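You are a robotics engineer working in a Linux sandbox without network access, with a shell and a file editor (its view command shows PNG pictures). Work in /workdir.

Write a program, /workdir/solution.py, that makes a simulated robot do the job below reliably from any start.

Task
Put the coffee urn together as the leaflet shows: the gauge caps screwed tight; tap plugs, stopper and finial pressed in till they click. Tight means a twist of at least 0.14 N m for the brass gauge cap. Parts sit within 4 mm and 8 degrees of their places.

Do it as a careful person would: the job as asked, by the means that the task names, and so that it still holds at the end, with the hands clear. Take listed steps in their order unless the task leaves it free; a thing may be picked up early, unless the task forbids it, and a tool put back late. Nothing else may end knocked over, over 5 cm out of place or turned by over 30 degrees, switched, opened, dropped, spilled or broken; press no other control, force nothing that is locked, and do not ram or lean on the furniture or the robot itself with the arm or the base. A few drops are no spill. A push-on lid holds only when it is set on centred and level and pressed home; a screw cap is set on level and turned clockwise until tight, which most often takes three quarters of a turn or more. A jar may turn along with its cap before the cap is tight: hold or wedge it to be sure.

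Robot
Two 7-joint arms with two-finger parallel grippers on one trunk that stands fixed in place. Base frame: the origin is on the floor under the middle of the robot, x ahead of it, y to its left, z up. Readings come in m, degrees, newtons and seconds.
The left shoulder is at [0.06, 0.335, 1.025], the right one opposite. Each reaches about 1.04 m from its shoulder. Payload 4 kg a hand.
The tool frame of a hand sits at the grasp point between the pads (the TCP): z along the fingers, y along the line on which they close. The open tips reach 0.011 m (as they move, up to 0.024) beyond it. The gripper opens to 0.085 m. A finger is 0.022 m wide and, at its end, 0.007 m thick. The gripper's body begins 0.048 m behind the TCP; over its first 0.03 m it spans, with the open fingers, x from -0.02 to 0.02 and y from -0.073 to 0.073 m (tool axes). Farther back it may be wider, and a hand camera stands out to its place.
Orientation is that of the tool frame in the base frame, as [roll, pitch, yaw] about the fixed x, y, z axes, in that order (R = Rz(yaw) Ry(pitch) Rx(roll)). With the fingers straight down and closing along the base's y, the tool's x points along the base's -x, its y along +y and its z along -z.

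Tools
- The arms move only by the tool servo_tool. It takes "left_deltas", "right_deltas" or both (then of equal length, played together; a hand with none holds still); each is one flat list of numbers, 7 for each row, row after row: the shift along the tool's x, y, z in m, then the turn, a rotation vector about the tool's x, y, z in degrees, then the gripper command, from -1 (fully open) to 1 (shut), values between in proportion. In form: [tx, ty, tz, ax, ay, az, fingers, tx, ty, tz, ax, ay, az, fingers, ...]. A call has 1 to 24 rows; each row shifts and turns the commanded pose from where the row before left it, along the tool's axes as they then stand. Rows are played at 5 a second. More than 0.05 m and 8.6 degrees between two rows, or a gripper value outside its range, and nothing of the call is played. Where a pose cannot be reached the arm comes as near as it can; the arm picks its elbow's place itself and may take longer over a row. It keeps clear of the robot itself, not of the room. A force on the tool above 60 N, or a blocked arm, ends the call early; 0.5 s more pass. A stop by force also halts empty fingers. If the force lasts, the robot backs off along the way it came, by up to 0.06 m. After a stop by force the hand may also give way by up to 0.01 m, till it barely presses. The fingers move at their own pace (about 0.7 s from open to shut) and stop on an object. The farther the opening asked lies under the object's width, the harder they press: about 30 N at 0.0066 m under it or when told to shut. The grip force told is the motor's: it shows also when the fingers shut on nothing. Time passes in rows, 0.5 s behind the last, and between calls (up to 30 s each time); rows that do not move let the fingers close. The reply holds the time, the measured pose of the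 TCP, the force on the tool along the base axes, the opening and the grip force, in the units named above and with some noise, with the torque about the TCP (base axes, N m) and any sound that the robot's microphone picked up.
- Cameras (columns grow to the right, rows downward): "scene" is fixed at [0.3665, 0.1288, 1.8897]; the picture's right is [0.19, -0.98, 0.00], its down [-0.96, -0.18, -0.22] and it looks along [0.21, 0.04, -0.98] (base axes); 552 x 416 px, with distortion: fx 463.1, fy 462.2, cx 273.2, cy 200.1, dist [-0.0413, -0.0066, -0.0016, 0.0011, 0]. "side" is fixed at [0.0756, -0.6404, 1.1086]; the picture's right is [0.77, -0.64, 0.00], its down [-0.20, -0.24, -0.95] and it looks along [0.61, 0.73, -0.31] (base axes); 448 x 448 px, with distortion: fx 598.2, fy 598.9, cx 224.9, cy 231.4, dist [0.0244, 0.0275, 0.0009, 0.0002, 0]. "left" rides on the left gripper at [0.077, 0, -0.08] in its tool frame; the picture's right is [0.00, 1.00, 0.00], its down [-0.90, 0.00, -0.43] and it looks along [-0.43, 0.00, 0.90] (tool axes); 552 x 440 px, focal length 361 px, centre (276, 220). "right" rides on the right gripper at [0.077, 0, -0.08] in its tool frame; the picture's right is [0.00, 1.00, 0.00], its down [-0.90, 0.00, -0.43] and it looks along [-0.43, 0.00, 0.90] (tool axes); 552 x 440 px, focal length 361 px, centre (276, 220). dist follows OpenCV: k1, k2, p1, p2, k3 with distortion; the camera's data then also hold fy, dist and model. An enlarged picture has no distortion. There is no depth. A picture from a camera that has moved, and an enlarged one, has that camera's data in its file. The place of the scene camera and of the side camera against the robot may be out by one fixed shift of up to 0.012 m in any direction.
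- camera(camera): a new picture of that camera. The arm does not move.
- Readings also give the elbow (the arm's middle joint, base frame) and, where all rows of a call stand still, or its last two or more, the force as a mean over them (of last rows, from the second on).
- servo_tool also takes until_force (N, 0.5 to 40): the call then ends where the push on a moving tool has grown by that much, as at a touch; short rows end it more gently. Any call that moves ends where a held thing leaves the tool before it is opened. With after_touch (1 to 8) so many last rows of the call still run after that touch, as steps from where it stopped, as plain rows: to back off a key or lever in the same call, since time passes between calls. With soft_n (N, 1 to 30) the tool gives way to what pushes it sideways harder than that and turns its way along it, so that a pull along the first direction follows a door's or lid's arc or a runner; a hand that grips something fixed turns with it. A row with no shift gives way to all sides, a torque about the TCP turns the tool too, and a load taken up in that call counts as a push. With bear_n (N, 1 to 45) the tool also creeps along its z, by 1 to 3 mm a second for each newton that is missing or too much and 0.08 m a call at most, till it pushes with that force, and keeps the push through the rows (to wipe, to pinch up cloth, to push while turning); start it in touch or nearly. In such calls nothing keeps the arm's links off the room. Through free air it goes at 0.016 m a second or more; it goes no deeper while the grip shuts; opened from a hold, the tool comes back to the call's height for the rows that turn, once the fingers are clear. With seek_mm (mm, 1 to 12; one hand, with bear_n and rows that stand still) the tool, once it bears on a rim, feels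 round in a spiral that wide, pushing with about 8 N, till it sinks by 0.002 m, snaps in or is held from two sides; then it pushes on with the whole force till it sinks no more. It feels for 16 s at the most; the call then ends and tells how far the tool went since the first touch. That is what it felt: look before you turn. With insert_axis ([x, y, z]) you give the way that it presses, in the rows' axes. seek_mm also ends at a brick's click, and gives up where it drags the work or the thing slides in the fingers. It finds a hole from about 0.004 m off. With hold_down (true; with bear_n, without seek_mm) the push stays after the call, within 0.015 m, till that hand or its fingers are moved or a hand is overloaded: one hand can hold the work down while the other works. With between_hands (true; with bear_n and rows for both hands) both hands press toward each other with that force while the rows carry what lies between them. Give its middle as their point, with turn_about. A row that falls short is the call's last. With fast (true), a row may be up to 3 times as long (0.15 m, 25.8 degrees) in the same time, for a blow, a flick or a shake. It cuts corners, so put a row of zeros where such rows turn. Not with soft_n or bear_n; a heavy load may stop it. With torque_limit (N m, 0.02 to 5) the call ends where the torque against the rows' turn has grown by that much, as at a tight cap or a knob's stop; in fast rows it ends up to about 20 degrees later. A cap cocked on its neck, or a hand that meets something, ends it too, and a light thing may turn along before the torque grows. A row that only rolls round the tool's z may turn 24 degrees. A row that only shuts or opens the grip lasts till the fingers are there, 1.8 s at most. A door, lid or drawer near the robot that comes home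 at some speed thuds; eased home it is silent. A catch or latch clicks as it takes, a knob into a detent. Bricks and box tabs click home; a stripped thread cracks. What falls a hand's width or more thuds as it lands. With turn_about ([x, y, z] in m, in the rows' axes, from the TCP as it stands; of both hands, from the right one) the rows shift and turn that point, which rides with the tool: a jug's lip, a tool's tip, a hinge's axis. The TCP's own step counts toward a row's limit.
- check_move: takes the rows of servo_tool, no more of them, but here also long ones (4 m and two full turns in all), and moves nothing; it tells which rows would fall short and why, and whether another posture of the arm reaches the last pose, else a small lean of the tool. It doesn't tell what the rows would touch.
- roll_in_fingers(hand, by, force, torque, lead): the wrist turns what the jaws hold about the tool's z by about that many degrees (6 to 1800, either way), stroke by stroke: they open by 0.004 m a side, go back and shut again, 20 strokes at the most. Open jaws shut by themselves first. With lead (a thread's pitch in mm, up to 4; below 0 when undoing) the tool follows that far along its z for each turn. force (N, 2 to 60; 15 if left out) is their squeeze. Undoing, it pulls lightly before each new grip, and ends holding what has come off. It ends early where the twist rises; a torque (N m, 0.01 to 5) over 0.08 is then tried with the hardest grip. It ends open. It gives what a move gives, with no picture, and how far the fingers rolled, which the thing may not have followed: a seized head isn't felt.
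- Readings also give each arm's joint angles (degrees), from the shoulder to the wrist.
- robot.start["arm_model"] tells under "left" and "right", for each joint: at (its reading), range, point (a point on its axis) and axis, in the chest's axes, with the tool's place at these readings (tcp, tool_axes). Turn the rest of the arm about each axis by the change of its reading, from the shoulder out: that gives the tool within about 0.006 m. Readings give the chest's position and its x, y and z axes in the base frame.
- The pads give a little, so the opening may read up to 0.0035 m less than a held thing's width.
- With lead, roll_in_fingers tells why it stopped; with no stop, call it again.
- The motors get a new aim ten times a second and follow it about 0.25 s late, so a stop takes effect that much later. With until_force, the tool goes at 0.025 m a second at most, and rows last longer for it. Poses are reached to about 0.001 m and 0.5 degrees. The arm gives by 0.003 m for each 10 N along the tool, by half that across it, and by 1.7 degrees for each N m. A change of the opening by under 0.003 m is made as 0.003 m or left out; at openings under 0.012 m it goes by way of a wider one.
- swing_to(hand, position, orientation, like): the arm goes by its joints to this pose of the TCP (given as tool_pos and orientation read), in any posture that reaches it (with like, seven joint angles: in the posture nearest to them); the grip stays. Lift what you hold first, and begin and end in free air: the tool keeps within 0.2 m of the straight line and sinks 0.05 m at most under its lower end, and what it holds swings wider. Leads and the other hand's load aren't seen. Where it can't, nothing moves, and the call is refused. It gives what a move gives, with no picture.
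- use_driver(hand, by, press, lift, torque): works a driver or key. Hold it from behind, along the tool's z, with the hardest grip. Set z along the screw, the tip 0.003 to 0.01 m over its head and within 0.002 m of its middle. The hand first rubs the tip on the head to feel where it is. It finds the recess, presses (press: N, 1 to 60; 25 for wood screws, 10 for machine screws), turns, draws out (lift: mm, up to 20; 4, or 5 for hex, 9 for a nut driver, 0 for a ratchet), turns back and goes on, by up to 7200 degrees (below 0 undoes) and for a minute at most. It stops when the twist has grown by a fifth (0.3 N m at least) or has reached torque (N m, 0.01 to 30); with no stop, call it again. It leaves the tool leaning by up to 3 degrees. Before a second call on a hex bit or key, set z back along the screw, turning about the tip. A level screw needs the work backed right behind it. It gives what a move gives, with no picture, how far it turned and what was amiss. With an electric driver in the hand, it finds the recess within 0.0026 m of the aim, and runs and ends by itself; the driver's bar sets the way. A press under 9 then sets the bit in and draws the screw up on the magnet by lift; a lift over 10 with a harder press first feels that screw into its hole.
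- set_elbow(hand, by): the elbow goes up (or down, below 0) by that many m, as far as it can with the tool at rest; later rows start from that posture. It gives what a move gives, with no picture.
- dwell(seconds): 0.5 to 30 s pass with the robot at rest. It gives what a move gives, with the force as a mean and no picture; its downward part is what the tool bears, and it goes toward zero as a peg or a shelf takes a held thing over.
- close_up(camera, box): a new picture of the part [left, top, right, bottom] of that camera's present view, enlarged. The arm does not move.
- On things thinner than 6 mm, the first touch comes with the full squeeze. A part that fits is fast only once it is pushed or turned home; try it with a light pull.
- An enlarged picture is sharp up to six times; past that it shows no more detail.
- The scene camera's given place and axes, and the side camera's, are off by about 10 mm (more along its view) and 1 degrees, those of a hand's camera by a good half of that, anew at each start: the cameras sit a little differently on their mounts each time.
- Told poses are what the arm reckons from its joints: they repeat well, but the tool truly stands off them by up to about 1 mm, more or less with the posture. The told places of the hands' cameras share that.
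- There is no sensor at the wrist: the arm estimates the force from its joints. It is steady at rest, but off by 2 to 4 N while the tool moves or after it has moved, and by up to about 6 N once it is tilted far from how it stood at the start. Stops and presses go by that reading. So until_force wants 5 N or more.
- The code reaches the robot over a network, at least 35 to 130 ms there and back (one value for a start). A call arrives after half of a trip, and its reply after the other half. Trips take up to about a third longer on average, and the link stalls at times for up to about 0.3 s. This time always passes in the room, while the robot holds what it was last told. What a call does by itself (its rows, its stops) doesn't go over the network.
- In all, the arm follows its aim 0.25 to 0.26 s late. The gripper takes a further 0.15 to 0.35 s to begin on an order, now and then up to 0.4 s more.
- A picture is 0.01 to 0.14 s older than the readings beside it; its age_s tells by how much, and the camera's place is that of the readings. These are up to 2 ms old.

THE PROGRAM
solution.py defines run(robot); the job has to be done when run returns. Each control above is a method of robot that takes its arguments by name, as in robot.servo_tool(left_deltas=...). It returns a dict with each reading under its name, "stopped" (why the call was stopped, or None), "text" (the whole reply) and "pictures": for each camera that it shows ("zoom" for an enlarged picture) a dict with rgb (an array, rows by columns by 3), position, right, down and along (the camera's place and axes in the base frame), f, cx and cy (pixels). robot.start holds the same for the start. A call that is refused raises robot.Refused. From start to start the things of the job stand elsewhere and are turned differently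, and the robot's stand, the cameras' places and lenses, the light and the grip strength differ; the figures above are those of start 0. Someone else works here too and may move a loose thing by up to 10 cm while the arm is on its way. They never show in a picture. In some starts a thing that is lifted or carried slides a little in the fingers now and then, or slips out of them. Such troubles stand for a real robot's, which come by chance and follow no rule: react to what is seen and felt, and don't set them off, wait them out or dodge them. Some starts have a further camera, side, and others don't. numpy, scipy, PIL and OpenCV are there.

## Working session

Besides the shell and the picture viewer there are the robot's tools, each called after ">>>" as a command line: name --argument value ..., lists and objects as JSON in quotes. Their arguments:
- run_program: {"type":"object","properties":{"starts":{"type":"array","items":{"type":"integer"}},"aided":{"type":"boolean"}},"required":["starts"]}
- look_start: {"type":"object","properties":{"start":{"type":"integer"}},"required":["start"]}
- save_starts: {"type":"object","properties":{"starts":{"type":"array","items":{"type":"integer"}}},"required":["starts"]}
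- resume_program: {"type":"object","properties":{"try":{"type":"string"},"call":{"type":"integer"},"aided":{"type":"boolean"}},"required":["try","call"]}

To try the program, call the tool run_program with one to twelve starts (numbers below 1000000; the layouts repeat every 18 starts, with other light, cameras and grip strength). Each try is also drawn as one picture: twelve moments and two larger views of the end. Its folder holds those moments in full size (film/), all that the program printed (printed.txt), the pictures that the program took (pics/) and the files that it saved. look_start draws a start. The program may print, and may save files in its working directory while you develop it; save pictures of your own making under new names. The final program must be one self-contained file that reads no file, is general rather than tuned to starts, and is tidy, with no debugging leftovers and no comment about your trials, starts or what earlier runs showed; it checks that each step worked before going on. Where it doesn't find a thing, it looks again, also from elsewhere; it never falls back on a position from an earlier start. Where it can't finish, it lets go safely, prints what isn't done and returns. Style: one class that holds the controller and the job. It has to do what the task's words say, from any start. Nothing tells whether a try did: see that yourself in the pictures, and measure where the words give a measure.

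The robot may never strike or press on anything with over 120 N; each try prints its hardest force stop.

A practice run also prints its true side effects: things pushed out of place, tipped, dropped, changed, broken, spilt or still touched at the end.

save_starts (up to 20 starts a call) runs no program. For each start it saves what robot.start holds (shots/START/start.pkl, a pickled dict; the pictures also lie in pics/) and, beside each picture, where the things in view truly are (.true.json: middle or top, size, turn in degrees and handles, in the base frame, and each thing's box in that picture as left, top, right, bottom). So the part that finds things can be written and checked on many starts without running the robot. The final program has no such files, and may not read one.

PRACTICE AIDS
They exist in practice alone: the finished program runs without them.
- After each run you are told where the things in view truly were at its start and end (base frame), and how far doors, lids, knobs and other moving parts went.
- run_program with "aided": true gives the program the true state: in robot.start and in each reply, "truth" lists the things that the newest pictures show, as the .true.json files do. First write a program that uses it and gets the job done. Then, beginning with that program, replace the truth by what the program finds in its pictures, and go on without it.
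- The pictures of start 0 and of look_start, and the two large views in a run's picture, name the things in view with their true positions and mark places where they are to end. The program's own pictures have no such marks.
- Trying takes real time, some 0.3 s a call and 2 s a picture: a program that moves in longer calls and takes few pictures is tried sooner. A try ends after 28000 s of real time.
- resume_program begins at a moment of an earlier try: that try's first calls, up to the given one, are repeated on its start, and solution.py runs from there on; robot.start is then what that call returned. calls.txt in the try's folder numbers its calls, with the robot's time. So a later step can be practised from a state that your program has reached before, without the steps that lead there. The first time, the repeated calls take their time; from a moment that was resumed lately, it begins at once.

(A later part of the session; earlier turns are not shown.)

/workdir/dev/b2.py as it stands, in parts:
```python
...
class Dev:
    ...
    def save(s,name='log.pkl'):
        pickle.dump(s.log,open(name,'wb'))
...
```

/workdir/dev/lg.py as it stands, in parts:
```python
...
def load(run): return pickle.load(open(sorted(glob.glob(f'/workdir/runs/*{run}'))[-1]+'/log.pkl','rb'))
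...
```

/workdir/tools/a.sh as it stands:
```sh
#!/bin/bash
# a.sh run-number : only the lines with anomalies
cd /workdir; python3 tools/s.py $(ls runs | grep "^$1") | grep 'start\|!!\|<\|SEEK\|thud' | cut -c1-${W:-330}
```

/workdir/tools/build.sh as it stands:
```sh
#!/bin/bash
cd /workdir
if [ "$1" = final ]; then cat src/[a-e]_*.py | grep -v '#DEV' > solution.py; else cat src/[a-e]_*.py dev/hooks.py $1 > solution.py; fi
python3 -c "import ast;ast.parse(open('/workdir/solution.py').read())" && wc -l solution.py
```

>>> run_program --starts '[119,120,121,122]' --aided true

```text
start 119: the program ran to its end; ended at 893 s after 505 calls; force stops 0; side effects: none; picture: runs/051_start119/film.png
truly, at the start (base frame, m): inner coffee pot middle [0.774, 0.278, 0.78], turned -87.0 degrees; brass filter basket middle [0.699, 0.459, 0.75], turned -83.0 degrees; water spreader middle [0.566, 0.482, 0.733], turned -101.0 degrees; domed urn lid middle [0.831, -0.251, 0.765], turned -114.0 degrees; urn drip tray middle [0.544, 0.32, 0.73], turned -79.0 degrees; black drip grid middle [0.651, 0.293, 0.734], turned -90.0 degrees; gauge glass middle [0.648, -0.155, 0.777], turned -94.0 degrees; orange gauge seal middle [0.553, -0.051, 0.724], turned -108.0 degrees; gauge glass middle [0.644, -0.202, 0.777], turned -94.0 degrees; orange gauge seal middle [0.553, -0.098, 0.724], turned -72.0 degrees; brass finial middle [0.738, -0.122, 0.738], turned -57.0 degrees; brass gauge cap middle [0.645, -0.064, 0.734], turned -103.0 degrees; blue tap plug middle [0.641, -0.252, 0.748], turned -94.0 degrees; brass gauge cap middle [0.563, -0.153, 0.734], turned -120.0 degrees; red tap plug middle [0.636, -0.307, 0.748], turned -94.0 degrees; black filler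 stopper middle [0.537, -0.267, 0.734], turned -51.0 degrees
truly, at the end (base frame, m): inner coffee pot middle [0.716, 0.11, 0.87], turned -103.0 degrees; brass filter basket middle [0.717, 0.107, 0.915], turned -114.0 degrees; water spreader middle [0.717, 0.107, 0.936], turned -131.0 degrees; domed urn lid middle [0.718, 0.11, 0.955], turned -84.0 degrees; urn drip tray middle [0.566, 0.109, 0.734], turned -90.0 degrees; black drip grid middle [0.567, 0.108, 0.742], turned -90.0 degrees; gauge glass middle [0.623, 0.069, 0.875], turned -75.0 degrees; orange gauge seal middle [0.623, 0.15, 0.919], turned -89.0 degrees; gauge glass middle [0.623, 0.15, 0.875], turned -60.0 degrees; orange gauge seal middle [0.623, 0.07, 0.919], turned -44.0 degrees; brass finial middle [0.718, 0.11, 1.009], turned -43.0 degrees; brass gauge cap middle [0.623, 0.07, 0.92], turned -104.0 degrees; blue tap plug middle [0.567, 0.15, 0.831], turned -90.0 degrees; brass gauge cap middle [0.623, 0.15, 0.92], turned -90.0 degrees; red tap plug middle [0.567, 0.07, 0.831], turned -90.0 degrees; black filler stopper middle [0.717, 0.011, 0.908], turned 54.0 degrees
The coffee urn is put together.
spent {'servo_tool': (285, 225), 'swing_to': (13, 15), 'check_move': (62, 16), 'camera': (123, 57), 'close_up': (18, 13), 'roll_in_fingers': (4, 112)} 597 cpu 109

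start 120: the program ran to its end; ended at 929 s after 526 calls; force stops 0; side effects: none; picture: runs/051_start120/film.png
truly, at the start (base frame, m): inner coffee pot middle [0.775, 0.284, 0.78], turned -91.0 degrees; brass filter basket middle [0.77, 0.466, 0.75], turned -93.0 degrees; water spreader middle [0.615, 0.43, 0.733], turned -79.0 degrees; domed urn lid middle [0.794, -0.211, 0.765], turned -80.0 degrees; urn drip tray middle [0.553, 0.291, 0.73], turned -90.0 degrees; black drip grid middle [0.64, 0.283, 0.734], turned -88.0 degrees; gauge glass middle [0.647, -0.065, 0.777], turned -89.0 degrees; orange gauge seal middle [0.531, -0.036, 0.724], turned -80.0 degrees; gauge glass middle [0.648, -0.112, 0.777], turned -89.0 degrees; orange gauge seal middle [0.561, -0.089, 0.724], turned -88.0 degrees; brass finial middle [0.732, -0.036, 0.738], turned -79.0 degrees; brass gauge cap middle [0.581, -0.136, 0.734], turned -104.0 degrees; blue tap plug middle [0.649, -0.162, 0.748], turned -89.0 degrees; brass gauge cap middle [0.586, -0.196, 0.734], turned -111.0 degrees; red tap plug middle [0.651, -0.218, 0.748], turned -89.0 degrees; black filler stopper middle [0.54, -0.319, 0.734], turned -127.0 degrees
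truly, at the end (base frame, m): inner coffee pot middle [0.718, 0.111, 0.87], turned -107.0 degrees; brass filter basket middle [0.718, 0.11, 0.915], turned -110.0 degrees; water spreader middle [0.717, 0.11, 0.936], turned -109.0 degrees; domed urn lid middle [0.718, 0.11, 0.955], turned -65.0 degrees; urn drip tray middle [0.566, 0.109, 0.734], turned -90.0 degrees; black drip grid middle [0.567, 0.109, 0.742], turned -90.0 degrees; gauge glass middle [0.623, 0.069, 0.875], turned -90.0 degrees; orange gauge seal middle [0.623, 0.15, 0.919], turned -75.0 degrees; gauge glass middle [0.623, 0.15, 0.875], turned -59.0 degrees; orange gauge seal middle [0.623, 0.069, 0.919], turned -59.0 degrees; brass finial middle [0.718, 0.11, 1.009], turned -108.0 degrees; brass gauge cap middle [0.623, 0.07, 0.92], turned -89.0 degrees; blue tap plug middle [0.567, 0.15, 0.831], turned -90.0 degrees; brass gauge cap middle [0.623, 0.15, 0.92], turned -82.0 degrees; red tap plug middle [0.567, 0.07, 0.831], turned -89.0 degrees; black filler stopper middle [0.717, 0.011, 0.908], turned -97.0 degrees
Trying again: the seal is not where it was.
The coffee urn is put together.
spent {'servo_tool': (286, 226), 'swing_to': (13, 14), 'check_move': (65, 19), 'camera': (126, 59), 'close_up': (32, 20), 'roll_in_fingers': (4, 111)} 624 cpu 124

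start 121: the program ran to its end; ended at 927 s after 500 calls; force stops 0; side effects: none; picture: runs/051_start121/film.png
truly, at the start (base frame, m): inner coffee pot middle [0.766, 0.303, 0.78], turned -89.0 degrees; brass filter basket middle [0.713, 0.493, 0.75], turned -87.0 degrees; water spreader middle [0.566, 0.493, 0.733], turned -77.0 degrees; domed urn lid middle [0.87, -0.114, 0.765], turned -90.0 degrees; urn drip tray middle [0.534, 0.325, 0.73], turned -94.0 degrees; black drip grid middle [0.63, 0.299, 0.734], turned -90.0 degrees; gauge glass middle [0.631, -0.081, 0.777], turned -96.0 degrees; orange gauge seal middle [0.541, -0.054, 0.724], turned -121.0 degrees; gauge glass middle [0.626, -0.128, 0.777], turned -96.0 degrees; orange gauge seal middle [0.56, -0.109, 0.724], turned -115.0 degrees; brass finial middle [0.707, -0.106, 0.738], turned -84.0 degrees; brass gauge cap middle [0.547, -0.16, 0.734], turned -81.0 degrees; blue tap plug middle [0.621, -0.177, 0.748], turned -96.0 degrees; brass gauge cap middle [0.521, -0.221, 0.734], turned -103.0 degrees; red tap plug middle [0.615, -0.233, 0.748], turned -96.0 degrees; black filler stopper middle [0.556, -0.326, 0.734], turned -73.0 degrees
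truly, at the end (base frame, m): inner coffee pot middle [0.718, 0.109, 0.87], turned -105.0 degrees; brass filter basket middle [0.718, 0.11, 0.915], turned -118.0 degrees; water spreader middle [0.719, 0.109, 0.936], turned -108.0 degrees; domed urn lid middle [0.718, 0.11, 0.955], turned -73.0 degrees; urn drip tray middle [0.566, 0.109, 0.734], turned 90.0 degrees; black drip grid middle [0.567, 0.108, 0.742], turned -91.0 degrees; gauge glass middle [0.623, 0.15, 0.875], turned -74.0 degrees; orange gauge seal middle [0.623, 0.15, 0.919], turned -106.0 degrees; gauge glass middle [0.623, 0.069, 0.875], turned -91.0 degrees; orange gauge seal middle [0.623, 0.069, 0.919], turned -120.0 degrees; brass finial middle [0.718, 0.11, 1.009], turned -72.0 degrees; brass gauge cap middle [0.623, 0.15, 0.92], turned -55.0 degrees; blue tap plug middle [0.567, 0.15, 0.831], turned -90.0 degrees; brass gauge cap middle [0.623, 0.07, 0.92], turned -89.0 degrees; red tap plug middle [0.567, 0.07, 0.831], turned -90.0 degrees; black filler stopper middle [0.717, 0.011, 0.908], turned -30.0 degrees
The coffee urn is put together.
spent {'servo_tool': (281, 250), 'swing_to': (13, 15), 'check_move': (62, 17), 'camera': (123, 57), 'close_up': (17, 12), 'roll_in_fingers': (4, 108)} 615 cpu 109

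start 122: the program ran to its end; ended at 1099 s after 656 calls; force stops 0; side effects: none; picture: runs/051_start122/film.png
truly, at the start (base frame, m): inner coffee pot middle [0.762, 0.295, 0.78], turned -90.0 degrees; brass filter basket middle [0.752, 0.499, 0.75], turned -68.0 degrees; water spreader middle [0.549, 0.443, 0.733], turned -76.0 degrees; domed urn lid middle [0.891, -0.103, 0.765], turned -94.0 degrees; urn drip tray middle [0.542, 0.287, 0.73], turned -83.0 degrees; black drip grid middle [0.637, 0.289, 0.734], turned -90.0 degrees; gauge glass middle [0.643, -0.128, 0.777], turned -89.0 degrees; orange gauge seal middle [0.527, -0.039, 0.724], turned -84.0 degrees; gauge glass middle [0.644, -0.175, 0.777], turned -89.0 degrees; orange gauge seal middle [0.621, -0.056, 0.724], turned -87.0 degrees; brass finial middle [0.722, -0.106, 0.738], turned -95.0 degrees; brass gauge cap middle [0.587, -0.164, 0.734], turned -102.0 degrees; blue tap plug middle [0.644, -0.225, 0.748], turned -89.0 degrees; brass gauge cap middle [0.563, -0.223, 0.734], turned -106.0 degrees; red tap plug middle [0.645, -0.281, 0.748], turned -89.0 degrees; black filler stopper middle [0.525, -0.293, 0.734], turned -124.0 degrees
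truly, at the end (base frame, m): inner coffee pot middle [0.718, 0.11, 0.87], turned -106.0 degrees; brass filter basket middle [0.719, 0.109, 0.915], turned -100.0 degrees; water spreader middle [0.719, 0.109, 0.936], turned -107.0 degrees; domed urn lid middle [0.717, 0.11, 0.955], turned -80.0 degrees; urn drip tray middle [0.566, 0.11, 0.734], turned -90.0 degrees; black drip grid middle [0.565, 0.109, 0.742], turned -90.0 degrees; gauge glass middle [0.623, 0.07, 0.875], turned -74.0 degrees; orange gauge seal middle [0.622, 0.15, 0.919], turned -16.0 degrees; gauge glass middle [0.623, 0.15, 0.875], turned -60.0 degrees; orange gauge seal middle [0.623, 0.07, 0.919], turned -37.0 degrees; brass finial middle [0.717, 0.11, 1.009], turned -78.0 degrees; brass gauge cap middle [0.623, 0.07, 0.92], turned -87.0 degrees; blue tap plug middle [0.567, 0.15, 0.831], turned -90.0 degrees; brass gauge cap middle [0.623, 0.15, 0.92], turned -76.0 degrees; red tap plug middle [0.567, 0.07, 0.831], turned -90.0 degrees; black filler stopper middle [0.717, 0.011, 0.908], turned -3.0 degrees
Trying again: the seal got stuck on the end of the glass.
Trying again: the seal has to be taken anew.
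Trying again: the fingers did not get round the seal.
Trying again: the seal got stuck on the end of the glass.
Trying again: the seal has to be taken anew.
Trying again: the seal got stuck on the end of the glass.
Trying again: the seal has to be taken anew.
The coffee urn is put together.
spent {'servo_tool': (368, 300), 'swing_to': (13, 16), 'check_move': (80, 22), 'camera': (147, 70), 'close_up': (44, 24), 'roll_in_fingers': (4, 105)} 719 cpu 134
```

```bash
cd /workdir; tools/a.sh 051; tools/build.sh final
```

```text
051_start119 B0.68
p77 seal r c10 T22 b0.83 <#249 the held thing left the tool> g0.71 g0.59 B0.68 g0.59 B0.69 h0.0[-0.5 -0.2 -2.5] S[0 0.3 0] 0.72 0.78
p135 finial r c1 T35 b0.75 g0.73 g0.72 B0.62 g0.71 B0.62 h2.3 *snap S[0.8 0.5 0.1] 0.83 0.60 !! The coffee urn is put together.
051_start120 B0.69
p73 seal r c11 T30 b0.00[-16.7 -53.4 0.3]t2 !! Trying again: the seal is not where it was.
p122 basket l c1 T30 b0.81 g0.66t2 <slid [1.1 0.5 1.6] 1.17> g0.71 g0.70 h-0.8 S[0.4 0.3 -1.0] 0.79 0.76
p152 finial r c3 T45 b0.81 g0.66 g0.58 B0.63 g0.55 B0.66 h1.4 *snap S[1.2 0.5 1.0] 0.84 0.59 !! The coffee urn is put together.
051_start121 B0.70
p29 tray l c11 T0 b0.64 g0.58 g0.71 <slid [-0.1 0.3 -5.0] 0.61> g0.77 h-0.6 B0.70 S[-151.0 -0.9 4.7] 0.75
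p127 lid r c1 T35 b0.53 g0.63 g0.65 g0.65 h4.5 SEEK h-0.5 S[-1.2 -0.9 0] 0.74 0.72
p134 finial r c1 T35 b0.78 g0.66 g0.66 B0.69 g0.59 B0.71 h1.0 *snap S[0.8 0.8 0.2] 0.85 0.66 !! The coffee urn is put together.
051_start122 B0.65
p72 seal r c11 T30 b0.80 <#220 the held thing left the tool> g0.78 g0.67 B0.69 g0.70 B0.68 h0.0[-1.6 1.0 11.0]t8 <! 19.20 | true-est [-0.9 1.1 8.2] tilt 14> !! Trying again: the seal got stuck on the end of the glass. <! set down 0.00 30.04 | true-est [1.0 0.0 0.3] tilt 0> !! Trying again: the seal has to be taken anew.
p89 seal r c11 T30 b0.78 !! Trying again: the fingers did not get round the seal.
p99 seal r c12 T30 b0.75 g0.57 g0.57t10 B0.70 g0.62t10 B0.69 h0.0[0.2 1.9 7.0]t13 <! 18.00 | true-est [0.2 1.9 8.1] tilt 13> !! Trying again: the seal got stuck on the end of the glass. <! set down 0.00 30.00 | true-est [0.0 1.0 0.3] tilt 0> !! Trying again: the seal has to be taken anew.
p108 seal r c12 T30 b0.84 g0.68 g0.53t10 B0.71 g0.55t10 B0.72 h0.0[-1.8 -0.6 8.1]t28 <! 18.30 | true-est [-1.7 -0.5 9.3] tilt 28> !! Trying again: the seal got stuck on the end of the glass. <! set down 0.00 30.09 | true-est [1.0 0.0 0.3] tilt 0> !! Trying again: the seal has to be taken anew.
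p164 basket l c1 T30 b0.77 g0.67 <slid [1.7 -0.7 0.9] 0.59> g0.70 g0.70 h0.9 S[1.6 -0.8 0.5] 0.76 0.75
p185 finial r c1 T35 b0.79 g0.64 g0.64 B0.58 g0.68 B0.58 h1.2 *snap S[0 0.4 0.1] 0.82 0.58 !! The coffee urn is put together.
1737 solution.py
```

>>> run_program --starts '[123,124,125,126]'

```text
start 123: the program ran to its end; ended at 1355 s after 821 calls; force stops 0; side effects: none; picture: runs/052_start123/film.png
truly, at the start (base frame, m): inner coffee pot middle [0.762, 0.296, 0.78], turned -89.0 degrees; brass filter basket middle [0.718, 0.487, 0.75], turned -88.0 degrees; water spreader middle [0.587, 0.495, 0.733], turned -108.0 degrees; domed urn lid middle [0.851, -0.157, 0.765], turned -94.0 degrees; urn drip tray middle [0.534, 0.289, 0.73], turned -89.0 degrees; black drip grid middle [0.631, 0.282, 0.734], turned -95.0 degrees; gauge glass middle [0.652, -0.136, 0.777], turned -91.0 degrees; orange gauge seal middle [0.559, -0.052, 0.724], turned -97.0 degrees; gauge glass middle [0.652, -0.183, 0.777], turned -91.0 degrees; orange gauge seal middle [0.508, -0.052, 0.724], turned -81.0 degrees; brass finial middle [0.726, -0.089, 0.738], turned -55.0 degrees; brass gauge cap middle [0.608, -0.061, 0.734], turned -73.0 degrees; blue tap plug middle [0.651, -0.233, 0.748], turned -91.0 degrees; brass gauge cap middle [0.589, -0.175, 0.734], turned -110.0 degrees; red tap plug middle [0.65, -0.289, 0.748], turned -91.0 degrees; black filler stopper middle [0.521, -0.273, 0.734], turned -113.0 degrees
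truly, at the end (base frame, m): inner coffee pot middle [0.718, 0.109, 0.87], turned -105.0 degrees; brass filter basket middle [0.717, 0.109, 0.915], turned -117.0 degrees; water spreader middle [0.717, 0.109, 0.936], turned -138.0 degrees; domed urn lid middle [0.717, 0.11, 0.955], turned -79.0 degrees; urn drip tray middle [0.566, 0.111, 0.734], turned -90.0 degrees; black drip grid middle [0.567, 0.112, 0.742], turned -90.0 degrees; gauge glass middle [0.623, 0.069, 0.875], turned -108.0 degrees; orange gauge seal middle [0.623, 0.15, 0.919], turned -100.0 degrees; gauge glass middle [0.624, 0.15, 0.875], turned -153.0 degrees; orange gauge seal middle [0.623, 0.07, 0.919], turned -75.0 degrees; brass finial middle [0.717, 0.11, 1.009], turned -40.0 degrees; brass gauge cap middle [0.623, 0.07, 0.92], turned -73.0 degrees; blue tap plug middle [0.567, 0.15, 0.831], turned -90.0 degrees; brass gauge cap middle [0.623, 0.15, 0.92], turned -81.0 degrees; red tap plug middle [0.567, 0.07, 0.831], turned -91.0 degrees; black filler stopper middle [0.717, 0.011, 0.908], turned 6.0 degrees
Trying again: the glass is not where it was.
Trying again: the glass is not where it was.
Trying again: the glass is not where it was.
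Trying again: the glass is not where it was.
Trying again: the glass is not where it was.
Trying again: the glass is not where it was.
Trying again: the glass is not where it was.
The coffee urn is put together.

start 124: the program ran to its end; ended at 1098 s after 595 calls; force stops 0; side effects: none; picture: runs/052_start124/film.png
truly, at the start (base frame, m): inner coffee pot middle [0.777, 0.278, 0.78], turned -91.0 degrees; brass filter basket middle [0.712, 0.458, 0.75], turned -118.0 degrees; water spreader middle [0.546, 0.477, 0.733], turned -91.0 degrees; domed urn lid middle [0.886, -0.196, 0.765], turned -122.0 degrees; urn drip tray middle [0.552, 0.32, 0.73], turned -92.0 degrees; black drip grid middle [0.648, 0.277, 0.734], turned -83.0 degrees; gauge glass middle [0.615, -0.112, 0.777], turned -84.0 degrees; orange gauge seal middle [0.563, -0.036, 0.724], turned -108.0 degrees; gauge glass middle [0.619, -0.159, 0.777], turned -84.0 degrees; orange gauge seal middle [0.539, -0.118, 0.724], turned -111.0 degrees; brass finial middle [0.86, -0.037, 0.738], turned -114.0 degrees; brass gauge cap middle [0.647, -0.054, 0.734], turned -90.0 degrees; blue tap plug middle [0.624, -0.209, 0.748], turned -84.0 degrees; brass gauge cap middle [0.541, -0.173, 0.734], turned -74.0 degrees; red tap plug middle [0.63, -0.264, 0.748], turned -84.0 degrees; black filler stopper middle [0.545, -0.24, 0.734], turned -81.0 degrees
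truly, at the end (base frame, m): inner coffee pot middle [0.717, 0.11, 0.87], turned -108.0 degrees; brass filter basket middle [0.718, 0.109, 0.915], turned -149.0 degrees; water spreader middle [0.717, 0.108, 0.936], turned -121.0 degrees; domed urn lid middle [0.717, 0.11, 0.955], turned -106.0 degrees; urn drip tray middle [0.566, 0.11, 0.734], turned -90.0 degrees; black drip grid middle [0.567, 0.111, 0.742], turned -90.0 degrees; gauge glass middle [0.623, 0.149, 0.875], turned -60.0 degrees; orange gauge seal middle [0.623, 0.149, 0.919], turned -76.0 degrees; gauge glass middle [0.623, 0.07, 0.875], turned -74.0 degrees; orange gauge seal middle [0.623, 0.07, 0.919], turned -135.0 degrees; brass finial middle [0.717, 0.11, 1.009], turned -101.0 degrees; brass gauge cap middle [0.623, 0.07, 0.92], turned -75.0 degrees; blue tap plug middle [0.567, 0.15, 0.831], turned -91.0 degrees; brass gauge cap middle [0.623, 0.15, 0.92], turned -39.0 degrees; red tap plug middle [0.567, 0.07, 0.831], turned -91.0 degrees; black filler stopper middle [0.717, 0.011, 0.908], turned 25.0 degrees
Trying again: the tray does not sit as it should.
Trying again: the seal got stuck on the end of the glass.
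Trying again: the seal has to be taken anew.
The coffee urn is put together.

start 125: the program ran to its end; ended at 1247 s after 702 calls; force stops 3, the hardest at 74 N; side effects: urn finial is still touched; picture: runs/052_start125/film.png
truly, at the start (base frame, m): inner coffee pot middle [0.778, 0.317, 0.78], turned -91.0 degrees; brass filter basket middle [0.716, 0.493, 0.75], turned -61.0 degrees; water spreader middle [0.554, 0.478, 0.733], turned -76.0 degrees; domed urn lid middle [0.843, -0.197, 0.765], turned -110.0 degrees; urn drip tray middle [0.542, 0.325, 0.73], turned -88.0 degrees; black drip grid middle [0.643, 0.31, 0.734], turned -90.0 degrees; gauge glass middle [0.644, -0.06, 0.777], turned -89.0 degrees; orange gauge seal middle [0.596, -0.133, 0.724], turned -88.0 degrees; gauge glass middle [0.645, -0.107, 0.777], turned -89.0 degrees; orange gauge seal middle [0.583, -0.041, 0.724], turned -83.0 degrees; brass finial middle [0.707, -0.066, 0.738], turned -97.0 degrees; brass gauge cap middle [0.551, -0.138, 0.734], turned -97.0 degrees; blue tap plug middle [0.646, -0.157, 0.748], turned -89.0 degrees; brass gauge cap middle [0.561, -0.2, 0.734], turned -113.0 degrees; red tap plug middle [0.647, -0.213, 0.748], turned -89.0 degrees; black filler stopper middle [0.661, -0.293, 0.734], turned -103.0 degrees
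truly, at the end (base frame, m): inner coffee pot middle [0.7, 0.091, 0.87], turned -86.0 degrees; brass filter basket middle [0.702, 0.094, 0.915], turned -72.0 degrees; water spreader middle [0.7, 0.096, 0.936], turned -88.0 degrees; domed urn lid middle [0.583, 0.047, 0.906], turned -105.0 degrees; urn drip tray middle [0.559, 0.037, 0.734], turned -70.0 degrees; black drip grid middle [0.566, 0.039, 0.746], turned -70.0 degrees; gauge glass middle [0.627, 0.021, 0.875], turned -70.0 degrees; orange gauge seal middle [0.599, 0.096, 0.919], turned -59.0 degrees; gauge glass middle [0.599, 0.096, 0.875], turned -40.0 degrees; orange gauge seal middle [0.626, 0.021, 0.919], turned -86.0 degrees; brass finial middle [0.536, 0.032, 0.925], turned -90.0 degrees; brass gauge cap middle [0.626, 0.02, 0.92], turned -43.0 degrees; blue tap plug middle [0.546, 0.076, 0.831], turned -73.0 degrees; brass gauge cap middle [0.599, 0.096, 0.92], turned -63.0 degrees; red tap plug middle [0.574, 0.001, 0.831], turned -67.0 degrees; black filler stopper middle [0.735, -0.003, 0.908], turned -9.0 degrees
Trying again: the tray does not sit as it should.
Trying again: the seal got stuck on the end of the glass.
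Trying again: the seal has to be taken anew.
Trying again: the seal got stuck on the end of the glass.
Trying again: the seal has to be taken anew.
Trying again: the lid is not to be seen where it was.
Trying again: the urn is not to be seen.
Trying again: the urn is not to be seen.
Trying again: the urn is not to be seen.
Trying again: the urn is not to be seen.
Trying again: the urn is not to be seen.
Trying again: the urn is not to be seen.
Trying again: the urn is not to be seen.
Trying again: the urn is not to be seen.
Trying again: the urn is not to be seen.
Trying again: the urn is not to be seen.
Stopped: the urn is not to be seen. Not done: finial.
Trying again: the right hand did not get where it should: stopped in row 13 (right hand): the force on the tool passed its limit at 63 N (the readings are from after the stop); the commanded pose is now the measured one.
Trying again: the right hand did not get where it should: stopped in row 4 (right hand): the force on the tool passed its limit at 66 N (the readings are from after the stop); the commanded pose is now the measured one.
The right hand is not clear: the right hand did not get where it should: stopped in row 5 (right hand): the force on the tool passed its limit at 74 N (the readings are from after the stop); the commanded pose is now the measured one.

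start 126: the program ran to its end; ended at 900 s after 504 calls; force stops 0; side effects: none; picture: runs/052_start126/film.png
truly, at the start (base frame, m): inner coffee pot middle [0.769, 0.288, 0.78], turned -90.0 degrees; brass filter basket middle [0.785, 0.478, 0.75], turned -98.0 degrees; water spreader middle [0.597, 0.505, 0.733], turned -81.0 degrees; domed urn lid middle [0.835, -0.137, 0.765], turned -102.0 degrees; urn drip tray middle [0.545, 0.327, 0.73], turned -81.0 degrees; black drip grid middle [0.65, 0.311, 0.734], turned -90.0 degrees; gauge glass middle [0.648, -0.075, 0.777], turned -95.0 degrees; orange gauge seal middle [0.552, -0.048, 0.724], turned -111.0 degrees; gauge glass middle [0.645, -0.122, 0.777], turned -95.0 degrees; orange gauge seal middle [0.546, -0.117, 0.724], turned -94.0 degrees; brass finial middle [0.718, -0.119, 0.738], turned -112.0 degrees; brass gauge cap middle [0.536, -0.157, 0.734], turned -94.0 degrees; blue tap plug middle [0.641, -0.172, 0.748], turned -95.0 degrees; brass gauge cap middle [0.52, -0.212, 0.734], turned -87.0 degrees; red tap plug middle [0.636, -0.228, 0.748], turned -95.0 degrees; black filler stopper middle [0.549, -0.276, 0.734], turned -121.0 degrees
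truly, at the end (base frame, m): inner coffee pot middle [0.716, 0.11, 0.87], turned -106.0 degrees; brass filter basket middle [0.716, 0.11, 0.915], turned -129.0 degrees; water spreader middle [0.716, 0.11, 0.936], turned -112.0 degrees; domed urn lid middle [0.718, 0.11, 0.955], turned -87.0 degrees; urn drip tray middle [0.566, 0.109, 0.734], turned -90.0 degrees; black drip grid middle [0.567, 0.108, 0.742], turned -89.0 degrees; gauge glass middle [0.623, 0.149, 0.875], turned -74.0 degrees; orange gauge seal middle [0.623, 0.15, 0.919], turned -104.0 degrees; gauge glass middle [0.623, 0.069, 0.875], turned -90.0 degrees; orange gauge seal middle [0.623, 0.07, 0.919], turned -105.0 degrees; brass finial middle [0.718, 0.11, 1.009], turned -99.0 degrees; brass gauge cap middle [0.623, 0.15, 0.92], turned -64.0 degrees; blue tap plug middle [0.567, 0.15, 0.831], turned -90.0 degrees; brass gauge cap middle [0.623, 0.07, 0.92], turned -57.0 degrees; red tap plug middle [0.567, 0.07, 0.831], turned -91.0 degrees; black filler stopper middle [0.717, 0.011, 0.908], turned -91.0 degrees
The coffee urn is put together.
```

```bash
cd /workdir; ls runs/052_start125 runs/052_start125/film; ls runs/052_start125/pics | wc -l; ls runs/052_start125/pics | tail -70 | tr '\n' ' '; tail -150 runs/052_start125/calls.txt | cut -c1-200
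```

```text
runs/052_start125:
calls.txt
film
film.png
pics
printed.txt
solution.py

runs/052_start125/film:
00_0s.png
01_48s.png
02_89s.png
03_130s.png
04_192s.png
05_267s.png
06_340s.png
07_473s.png
08_650s.png
09_965s.png
10_1069s.png
11_1247s.png
416
647_right.json 647_right.png 653_right.json 653_right.png 657_right.json 657_right.png 659_right.json 659_right.png 667_right.json 667_right.png 669_right.json 669_right.png 672_right.json 672_right.png 675_right.json 675_right.png 680_right.json 680_right.png 683_right.json 683_right.png 685_right.json 685_right.png 693_right.json 693_right.png 702_right.json 702_right.png 704_right.json 704_right.png 707_right.json 707_right.png 708_right.json 708_right.png 711_right.json 711_right.png 712_right.json 712_right.png 715_right.json 715_right.png 716_right.json 716_right.png 719_right.json 719_right.png 720_right.json 720_right.png 723_right.json 723_right.png 724_right.json 724_right.png 728_right.json 728_right.png 729_right.json 729_right.png 732_right.json 732_right.png 733_right.json 733_right.png 736_right.json 736_right.png 737_right.json 737_right.png 740_right.json 740_right.png 741_right.json 741_right.png 744_right.json 744_right.png 745_right.json 745_right.png 748_right.json 748_right.png 553 1010.4 s servo_tool
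554 1011.6 s servo_tool
555 1013.2 s servo_tool
556 1014.7 s servo_tool
557 1015.6 s servo_tool
558 1016.8 s servo_tool
559 1018.7 s servo_tool
560 1018.8 s camera
561 1020.9 s servo_tool
562 1021.0 s camera
563 1021.7 s check_move
564 1024.3 s servo_tool
565 1024.3 s camera
566 1024.9 s check_move
567 1027.4 s servo_tool
568 1027.5 s camera
569 1028.6 s servo_tool
570 1030.4 s servo_tool
571 1031.6 s servo_tool
572 1033.5 s servo_tool
573 1033.6 s camera
574 1034.2 s check_move
575 1039.5 s servo_tool
576 1040.3 s servo_tool
577 1040.3 s camera
578 1042.5 s servo_tool
579 1042.5 s camera
580 1044.1 s servo_tool
581 1045.3 s servo_tool
582 1046.2 s servo_tool
583 1047.7 s servo_tool
584 1048.7 s servo_tool
585 1049.8 s servo_tool
586 1051.8 s servo_tool
587 1051.8 s camera
588 1053.9 s servo_tool
589 1054.0 s camera
590 1056.0 s servo_tool
591 1059.3 s swing_to
592 1059.3 s check_move
593 1061.2 s servo_tool
594 1061.3 s camera
595 1061.9 s check_move
596 1064.8 s servo_tool
597 1064.9 s camera
598 1066.2 s servo_tool
599 1067.9 s servo_tool
600 1069.1 s servo_tool
601 1071.0 s servo_tool
602 1071.1 s camera
603 1071.7 s check_move
604 1077.2 s servo_tool
605 1078.0 s servo_tool
606 1078.0 s camera
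607 1080.0 s servo_tool
608 1080.1 s camera
609 1081.5 s servo_tool
610 1082.7 s servo_tool
611 1084.0 s servo_tool
612 1085.5 s servo_tool
613 1086.4 s servo_tool
614 1088.0 s servo_tool
615 1089.8 s servo_tool
616 1089.8 s camera
617 1091.9 s servo_tool
618 1092.0 s camera
619 1092.5 s check_move
620 1094.7 s servo_tool
621 1094.7 s camera
622 1095.3 s check_move
623 1099.2 s servo_tool
624 1099.2 s camera
625 1100.4 s servo_tool
626 1102.1 s servo_tool
627 1103.3 s servo_tool
628 1105.2 s servo_tool
629 1105.2 s camera
630 1105.5 s check_move
631 1111.0 s servo_tool
632 1111.1 s camera
633 1112.7 s servo_tool
634 1112.8 s camera
635 1114.0 s servo_tool
636 1115.2 s servo_tool
637 1116.3 s servo_tool
638 1118.4 s servo_tool
639 1120.7 s servo_tool
640 1122.3 s servo_tool
641 1123.8 s servo_tool
642 1123.8 s camera
643 1125.1 s servo_tool
644 1126.3 s servo_tool
645 1127.2 s servo_tool
646 1129.4 s servo_tool
647 1132.0 s servo_tool
648 1133.7 s servo_tool
649 1135.0 s servo_tool
650 1135.0 s camera
651 1136.9 s servo_tool
652 1136.9 s camera
653 1137.2 s check_move
654 1139.3 s servo_tool
655 1139.4 s camera
656 1148.0 s camera
657 1148.3 s check_move
658 1149.2 s servo_tool
659 1149.3 s camera
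660 1156.8 s camera
661 1157.0 s check_move
662 1158.0 s servo_tool
663 1158.0 s camera
664 1166.0 s camera
665 1166.3 s check_move
666 1167.2 s servo_tool
667 1167.3 s camera
668 1175.8 s camera
669 1176.0 s check_move
670 1177.0 s servo_tool
671 1177.0 s camera
672 1185.8 s camera
673 1186.1 s check_move
674 1187.0 s servo_tool
675 1187.1 s camera
676 1194.6 s camera
677 1194.8 s check_move
678 1195.8 s servo_tool
679 1195.8 s camera
680 1203.6 s camera
681 1203.8 s check_move
682 1204.8 s servo_tool
683 1204.8 s camera
684 1212.4 s camera
685 1212.6 s check_move
686 1213.5 s servo_tool
687 1213.5 s camera
688 1221.5 s camera
689 1221.8 s check_move
690 1222.7 s servo_tool
691 1222.7 s camera
692 1230.9 s camera
693 1231.1 s check_move
694 1232.1 s servo_tool
695 1232.1 s camera
696 1240.8 s swing_to
697 1241.0 s check_move
698 1244.1 s servo_tool
699 1244.2 s check_move
700 1245.4 s servo_tool
701 1245.5 s check_move
702 1247.0 s servo_tool
```

View /workdir/runs/052_start125/film.png

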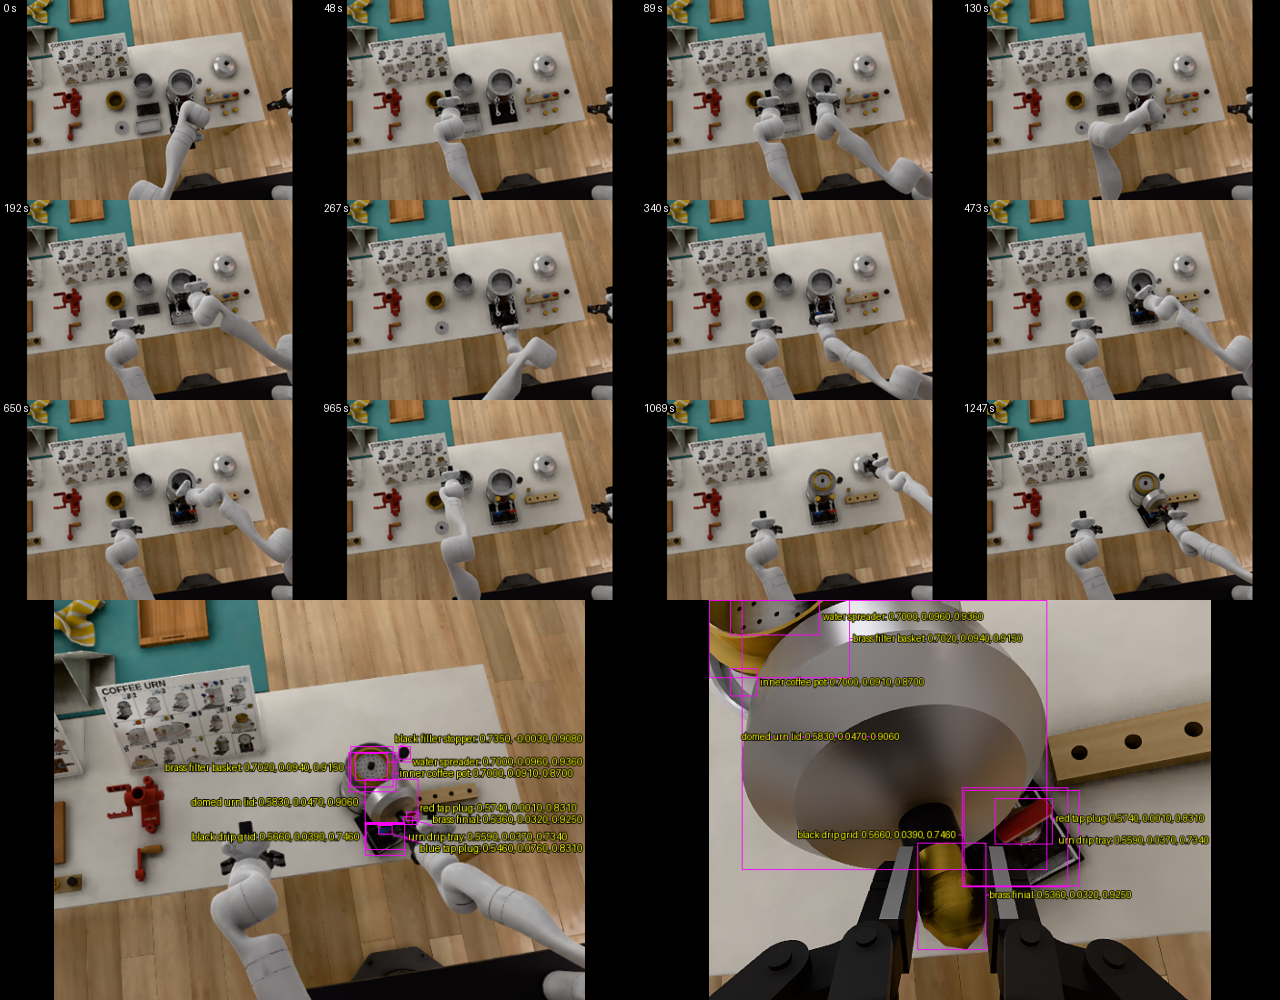

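```bash
cd /workdir; python3 - <<'E'
from PIL import Image
import json
ns=[653,657,659,667,669,672,675,680,683,685,693,702]
ims=[]
for n in ns:
    j=json.load(open(f'runs/052_start125/pics/{n}_right.json'))
    print(n,{k:j[k] for k in j if k in('position','t','age_s')})
    ims.append(Image.open(f'runs/052_start125/pics/{n}_right.png').resize((440,350)))
W=Image.new('RGB',(440*4,350*3))
for i,im in enumerate(ims): W.paste(im,(440*(i%4),350*(i//4)))
W.save('v/a.png')
E
cat runs/052_start125/pics/680_right.json | head -50
```

```text
653 {'position': [0.8301, -0.2015, 0.9588], 'age_s': 0.09}
657 {'position': [0.7098, 0.1023, 1.1683], 'age_s': 0.095}
659 {'position': [0.7048, 0.1033, 1.151], 'age_s': 0.107}
667 {'position': [0.7069, 0.1033, 1.1531], 'age_s': 0.097}
669 {'position': [0.6112, 0.0478, 1.1672], 'age_s': 0.111}
672 {'position': [0.5963, -0.162, 1.2111], 'age_s': 0.089}
675 {'position': [0.6943, -0.0681, 0.9046], 'age_s': 0.113}
680 {'position': [0.6941, -0.0707, 0.9044], 'age_s': 0.098}
683 {'position': [0.7099, 0.1032, 1.1675], 'age_s': 0.103}
685 {'position': [0.7096, 0.1029, 1.1506], 'age_s': 0.088}
693 {'position': [0.7094, 0.1032, 1.1504], 'age_s': 0.082}
702 {'position': [0.7118, 0.1085, 1.1513], 'age_s': 0.103}
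{"position": [0.6941, -0.0707, 0.9044], "right": [0.2558, -0.9667, -0.0053], "down": [-0.9112, -0.2393, -0.3353], "along": [0.3229, 0.0906, -0.9421], "f": 361.1, "cx": 276.0, "cy": 220.0, "age_s": 0.098}
```

View /workdir/v/a.png

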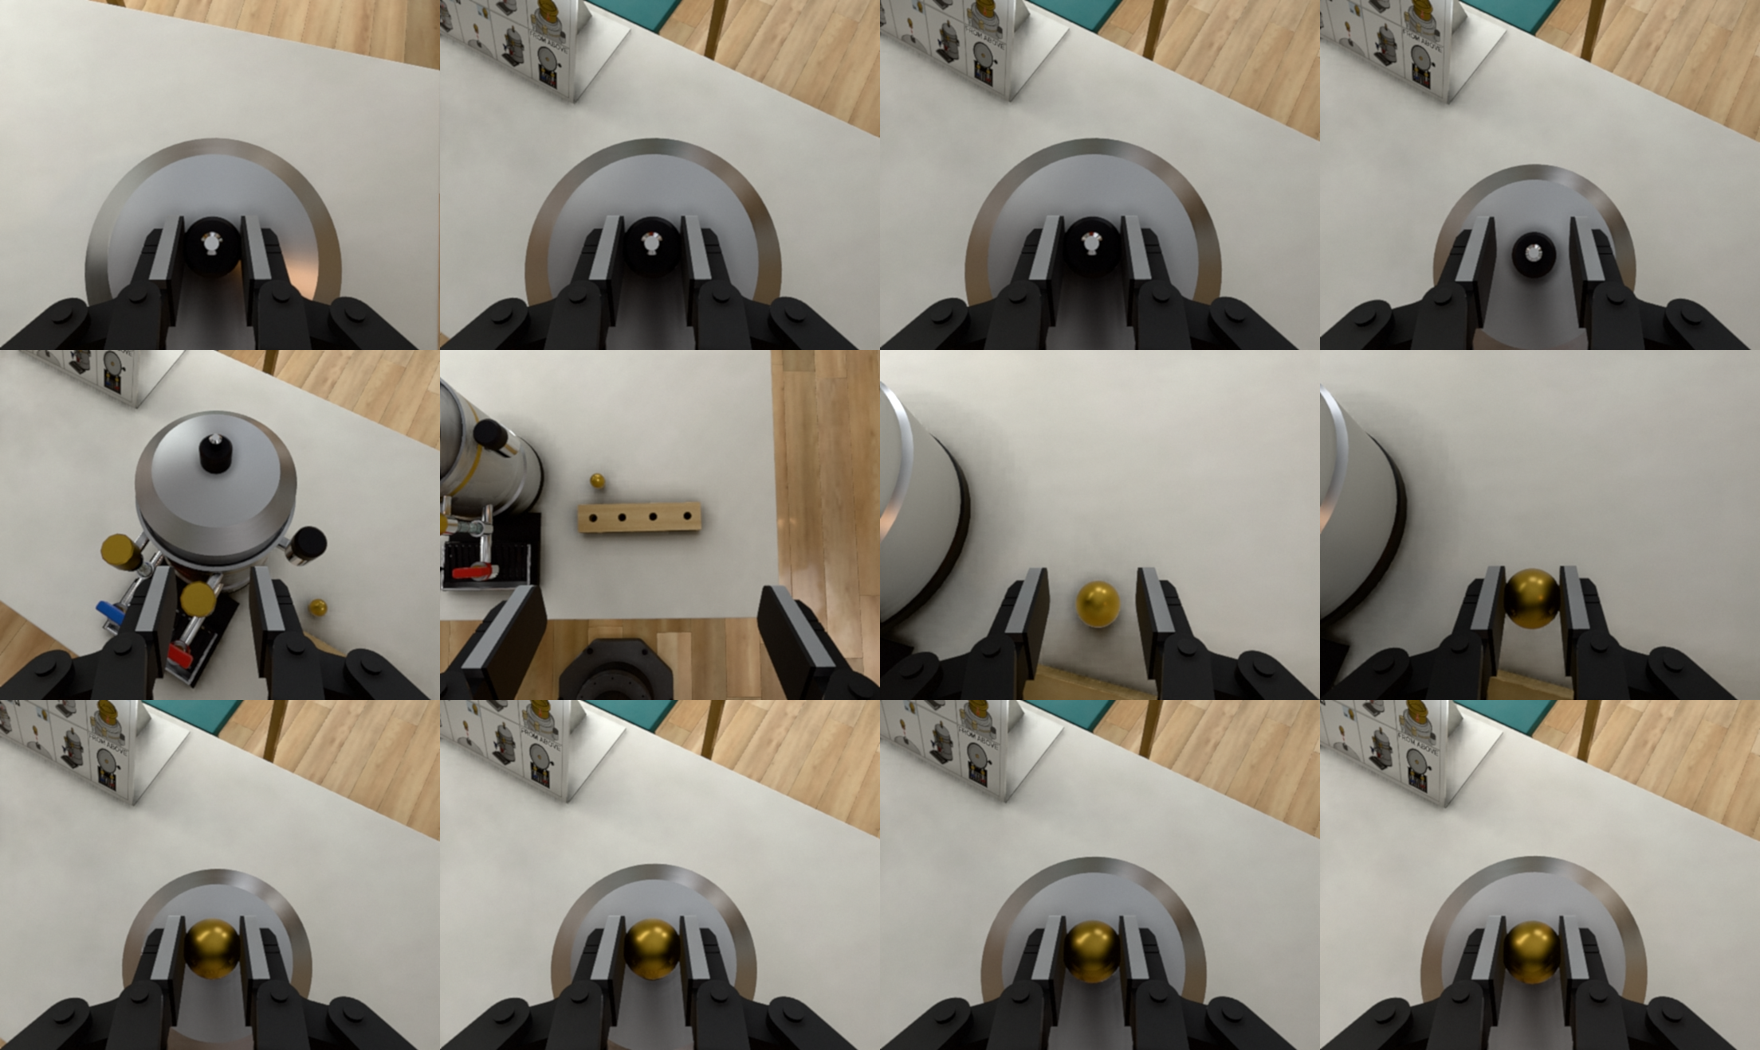

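```bash
cd /workdir; tools/build.sh
```

```text
1815 solution.py
```

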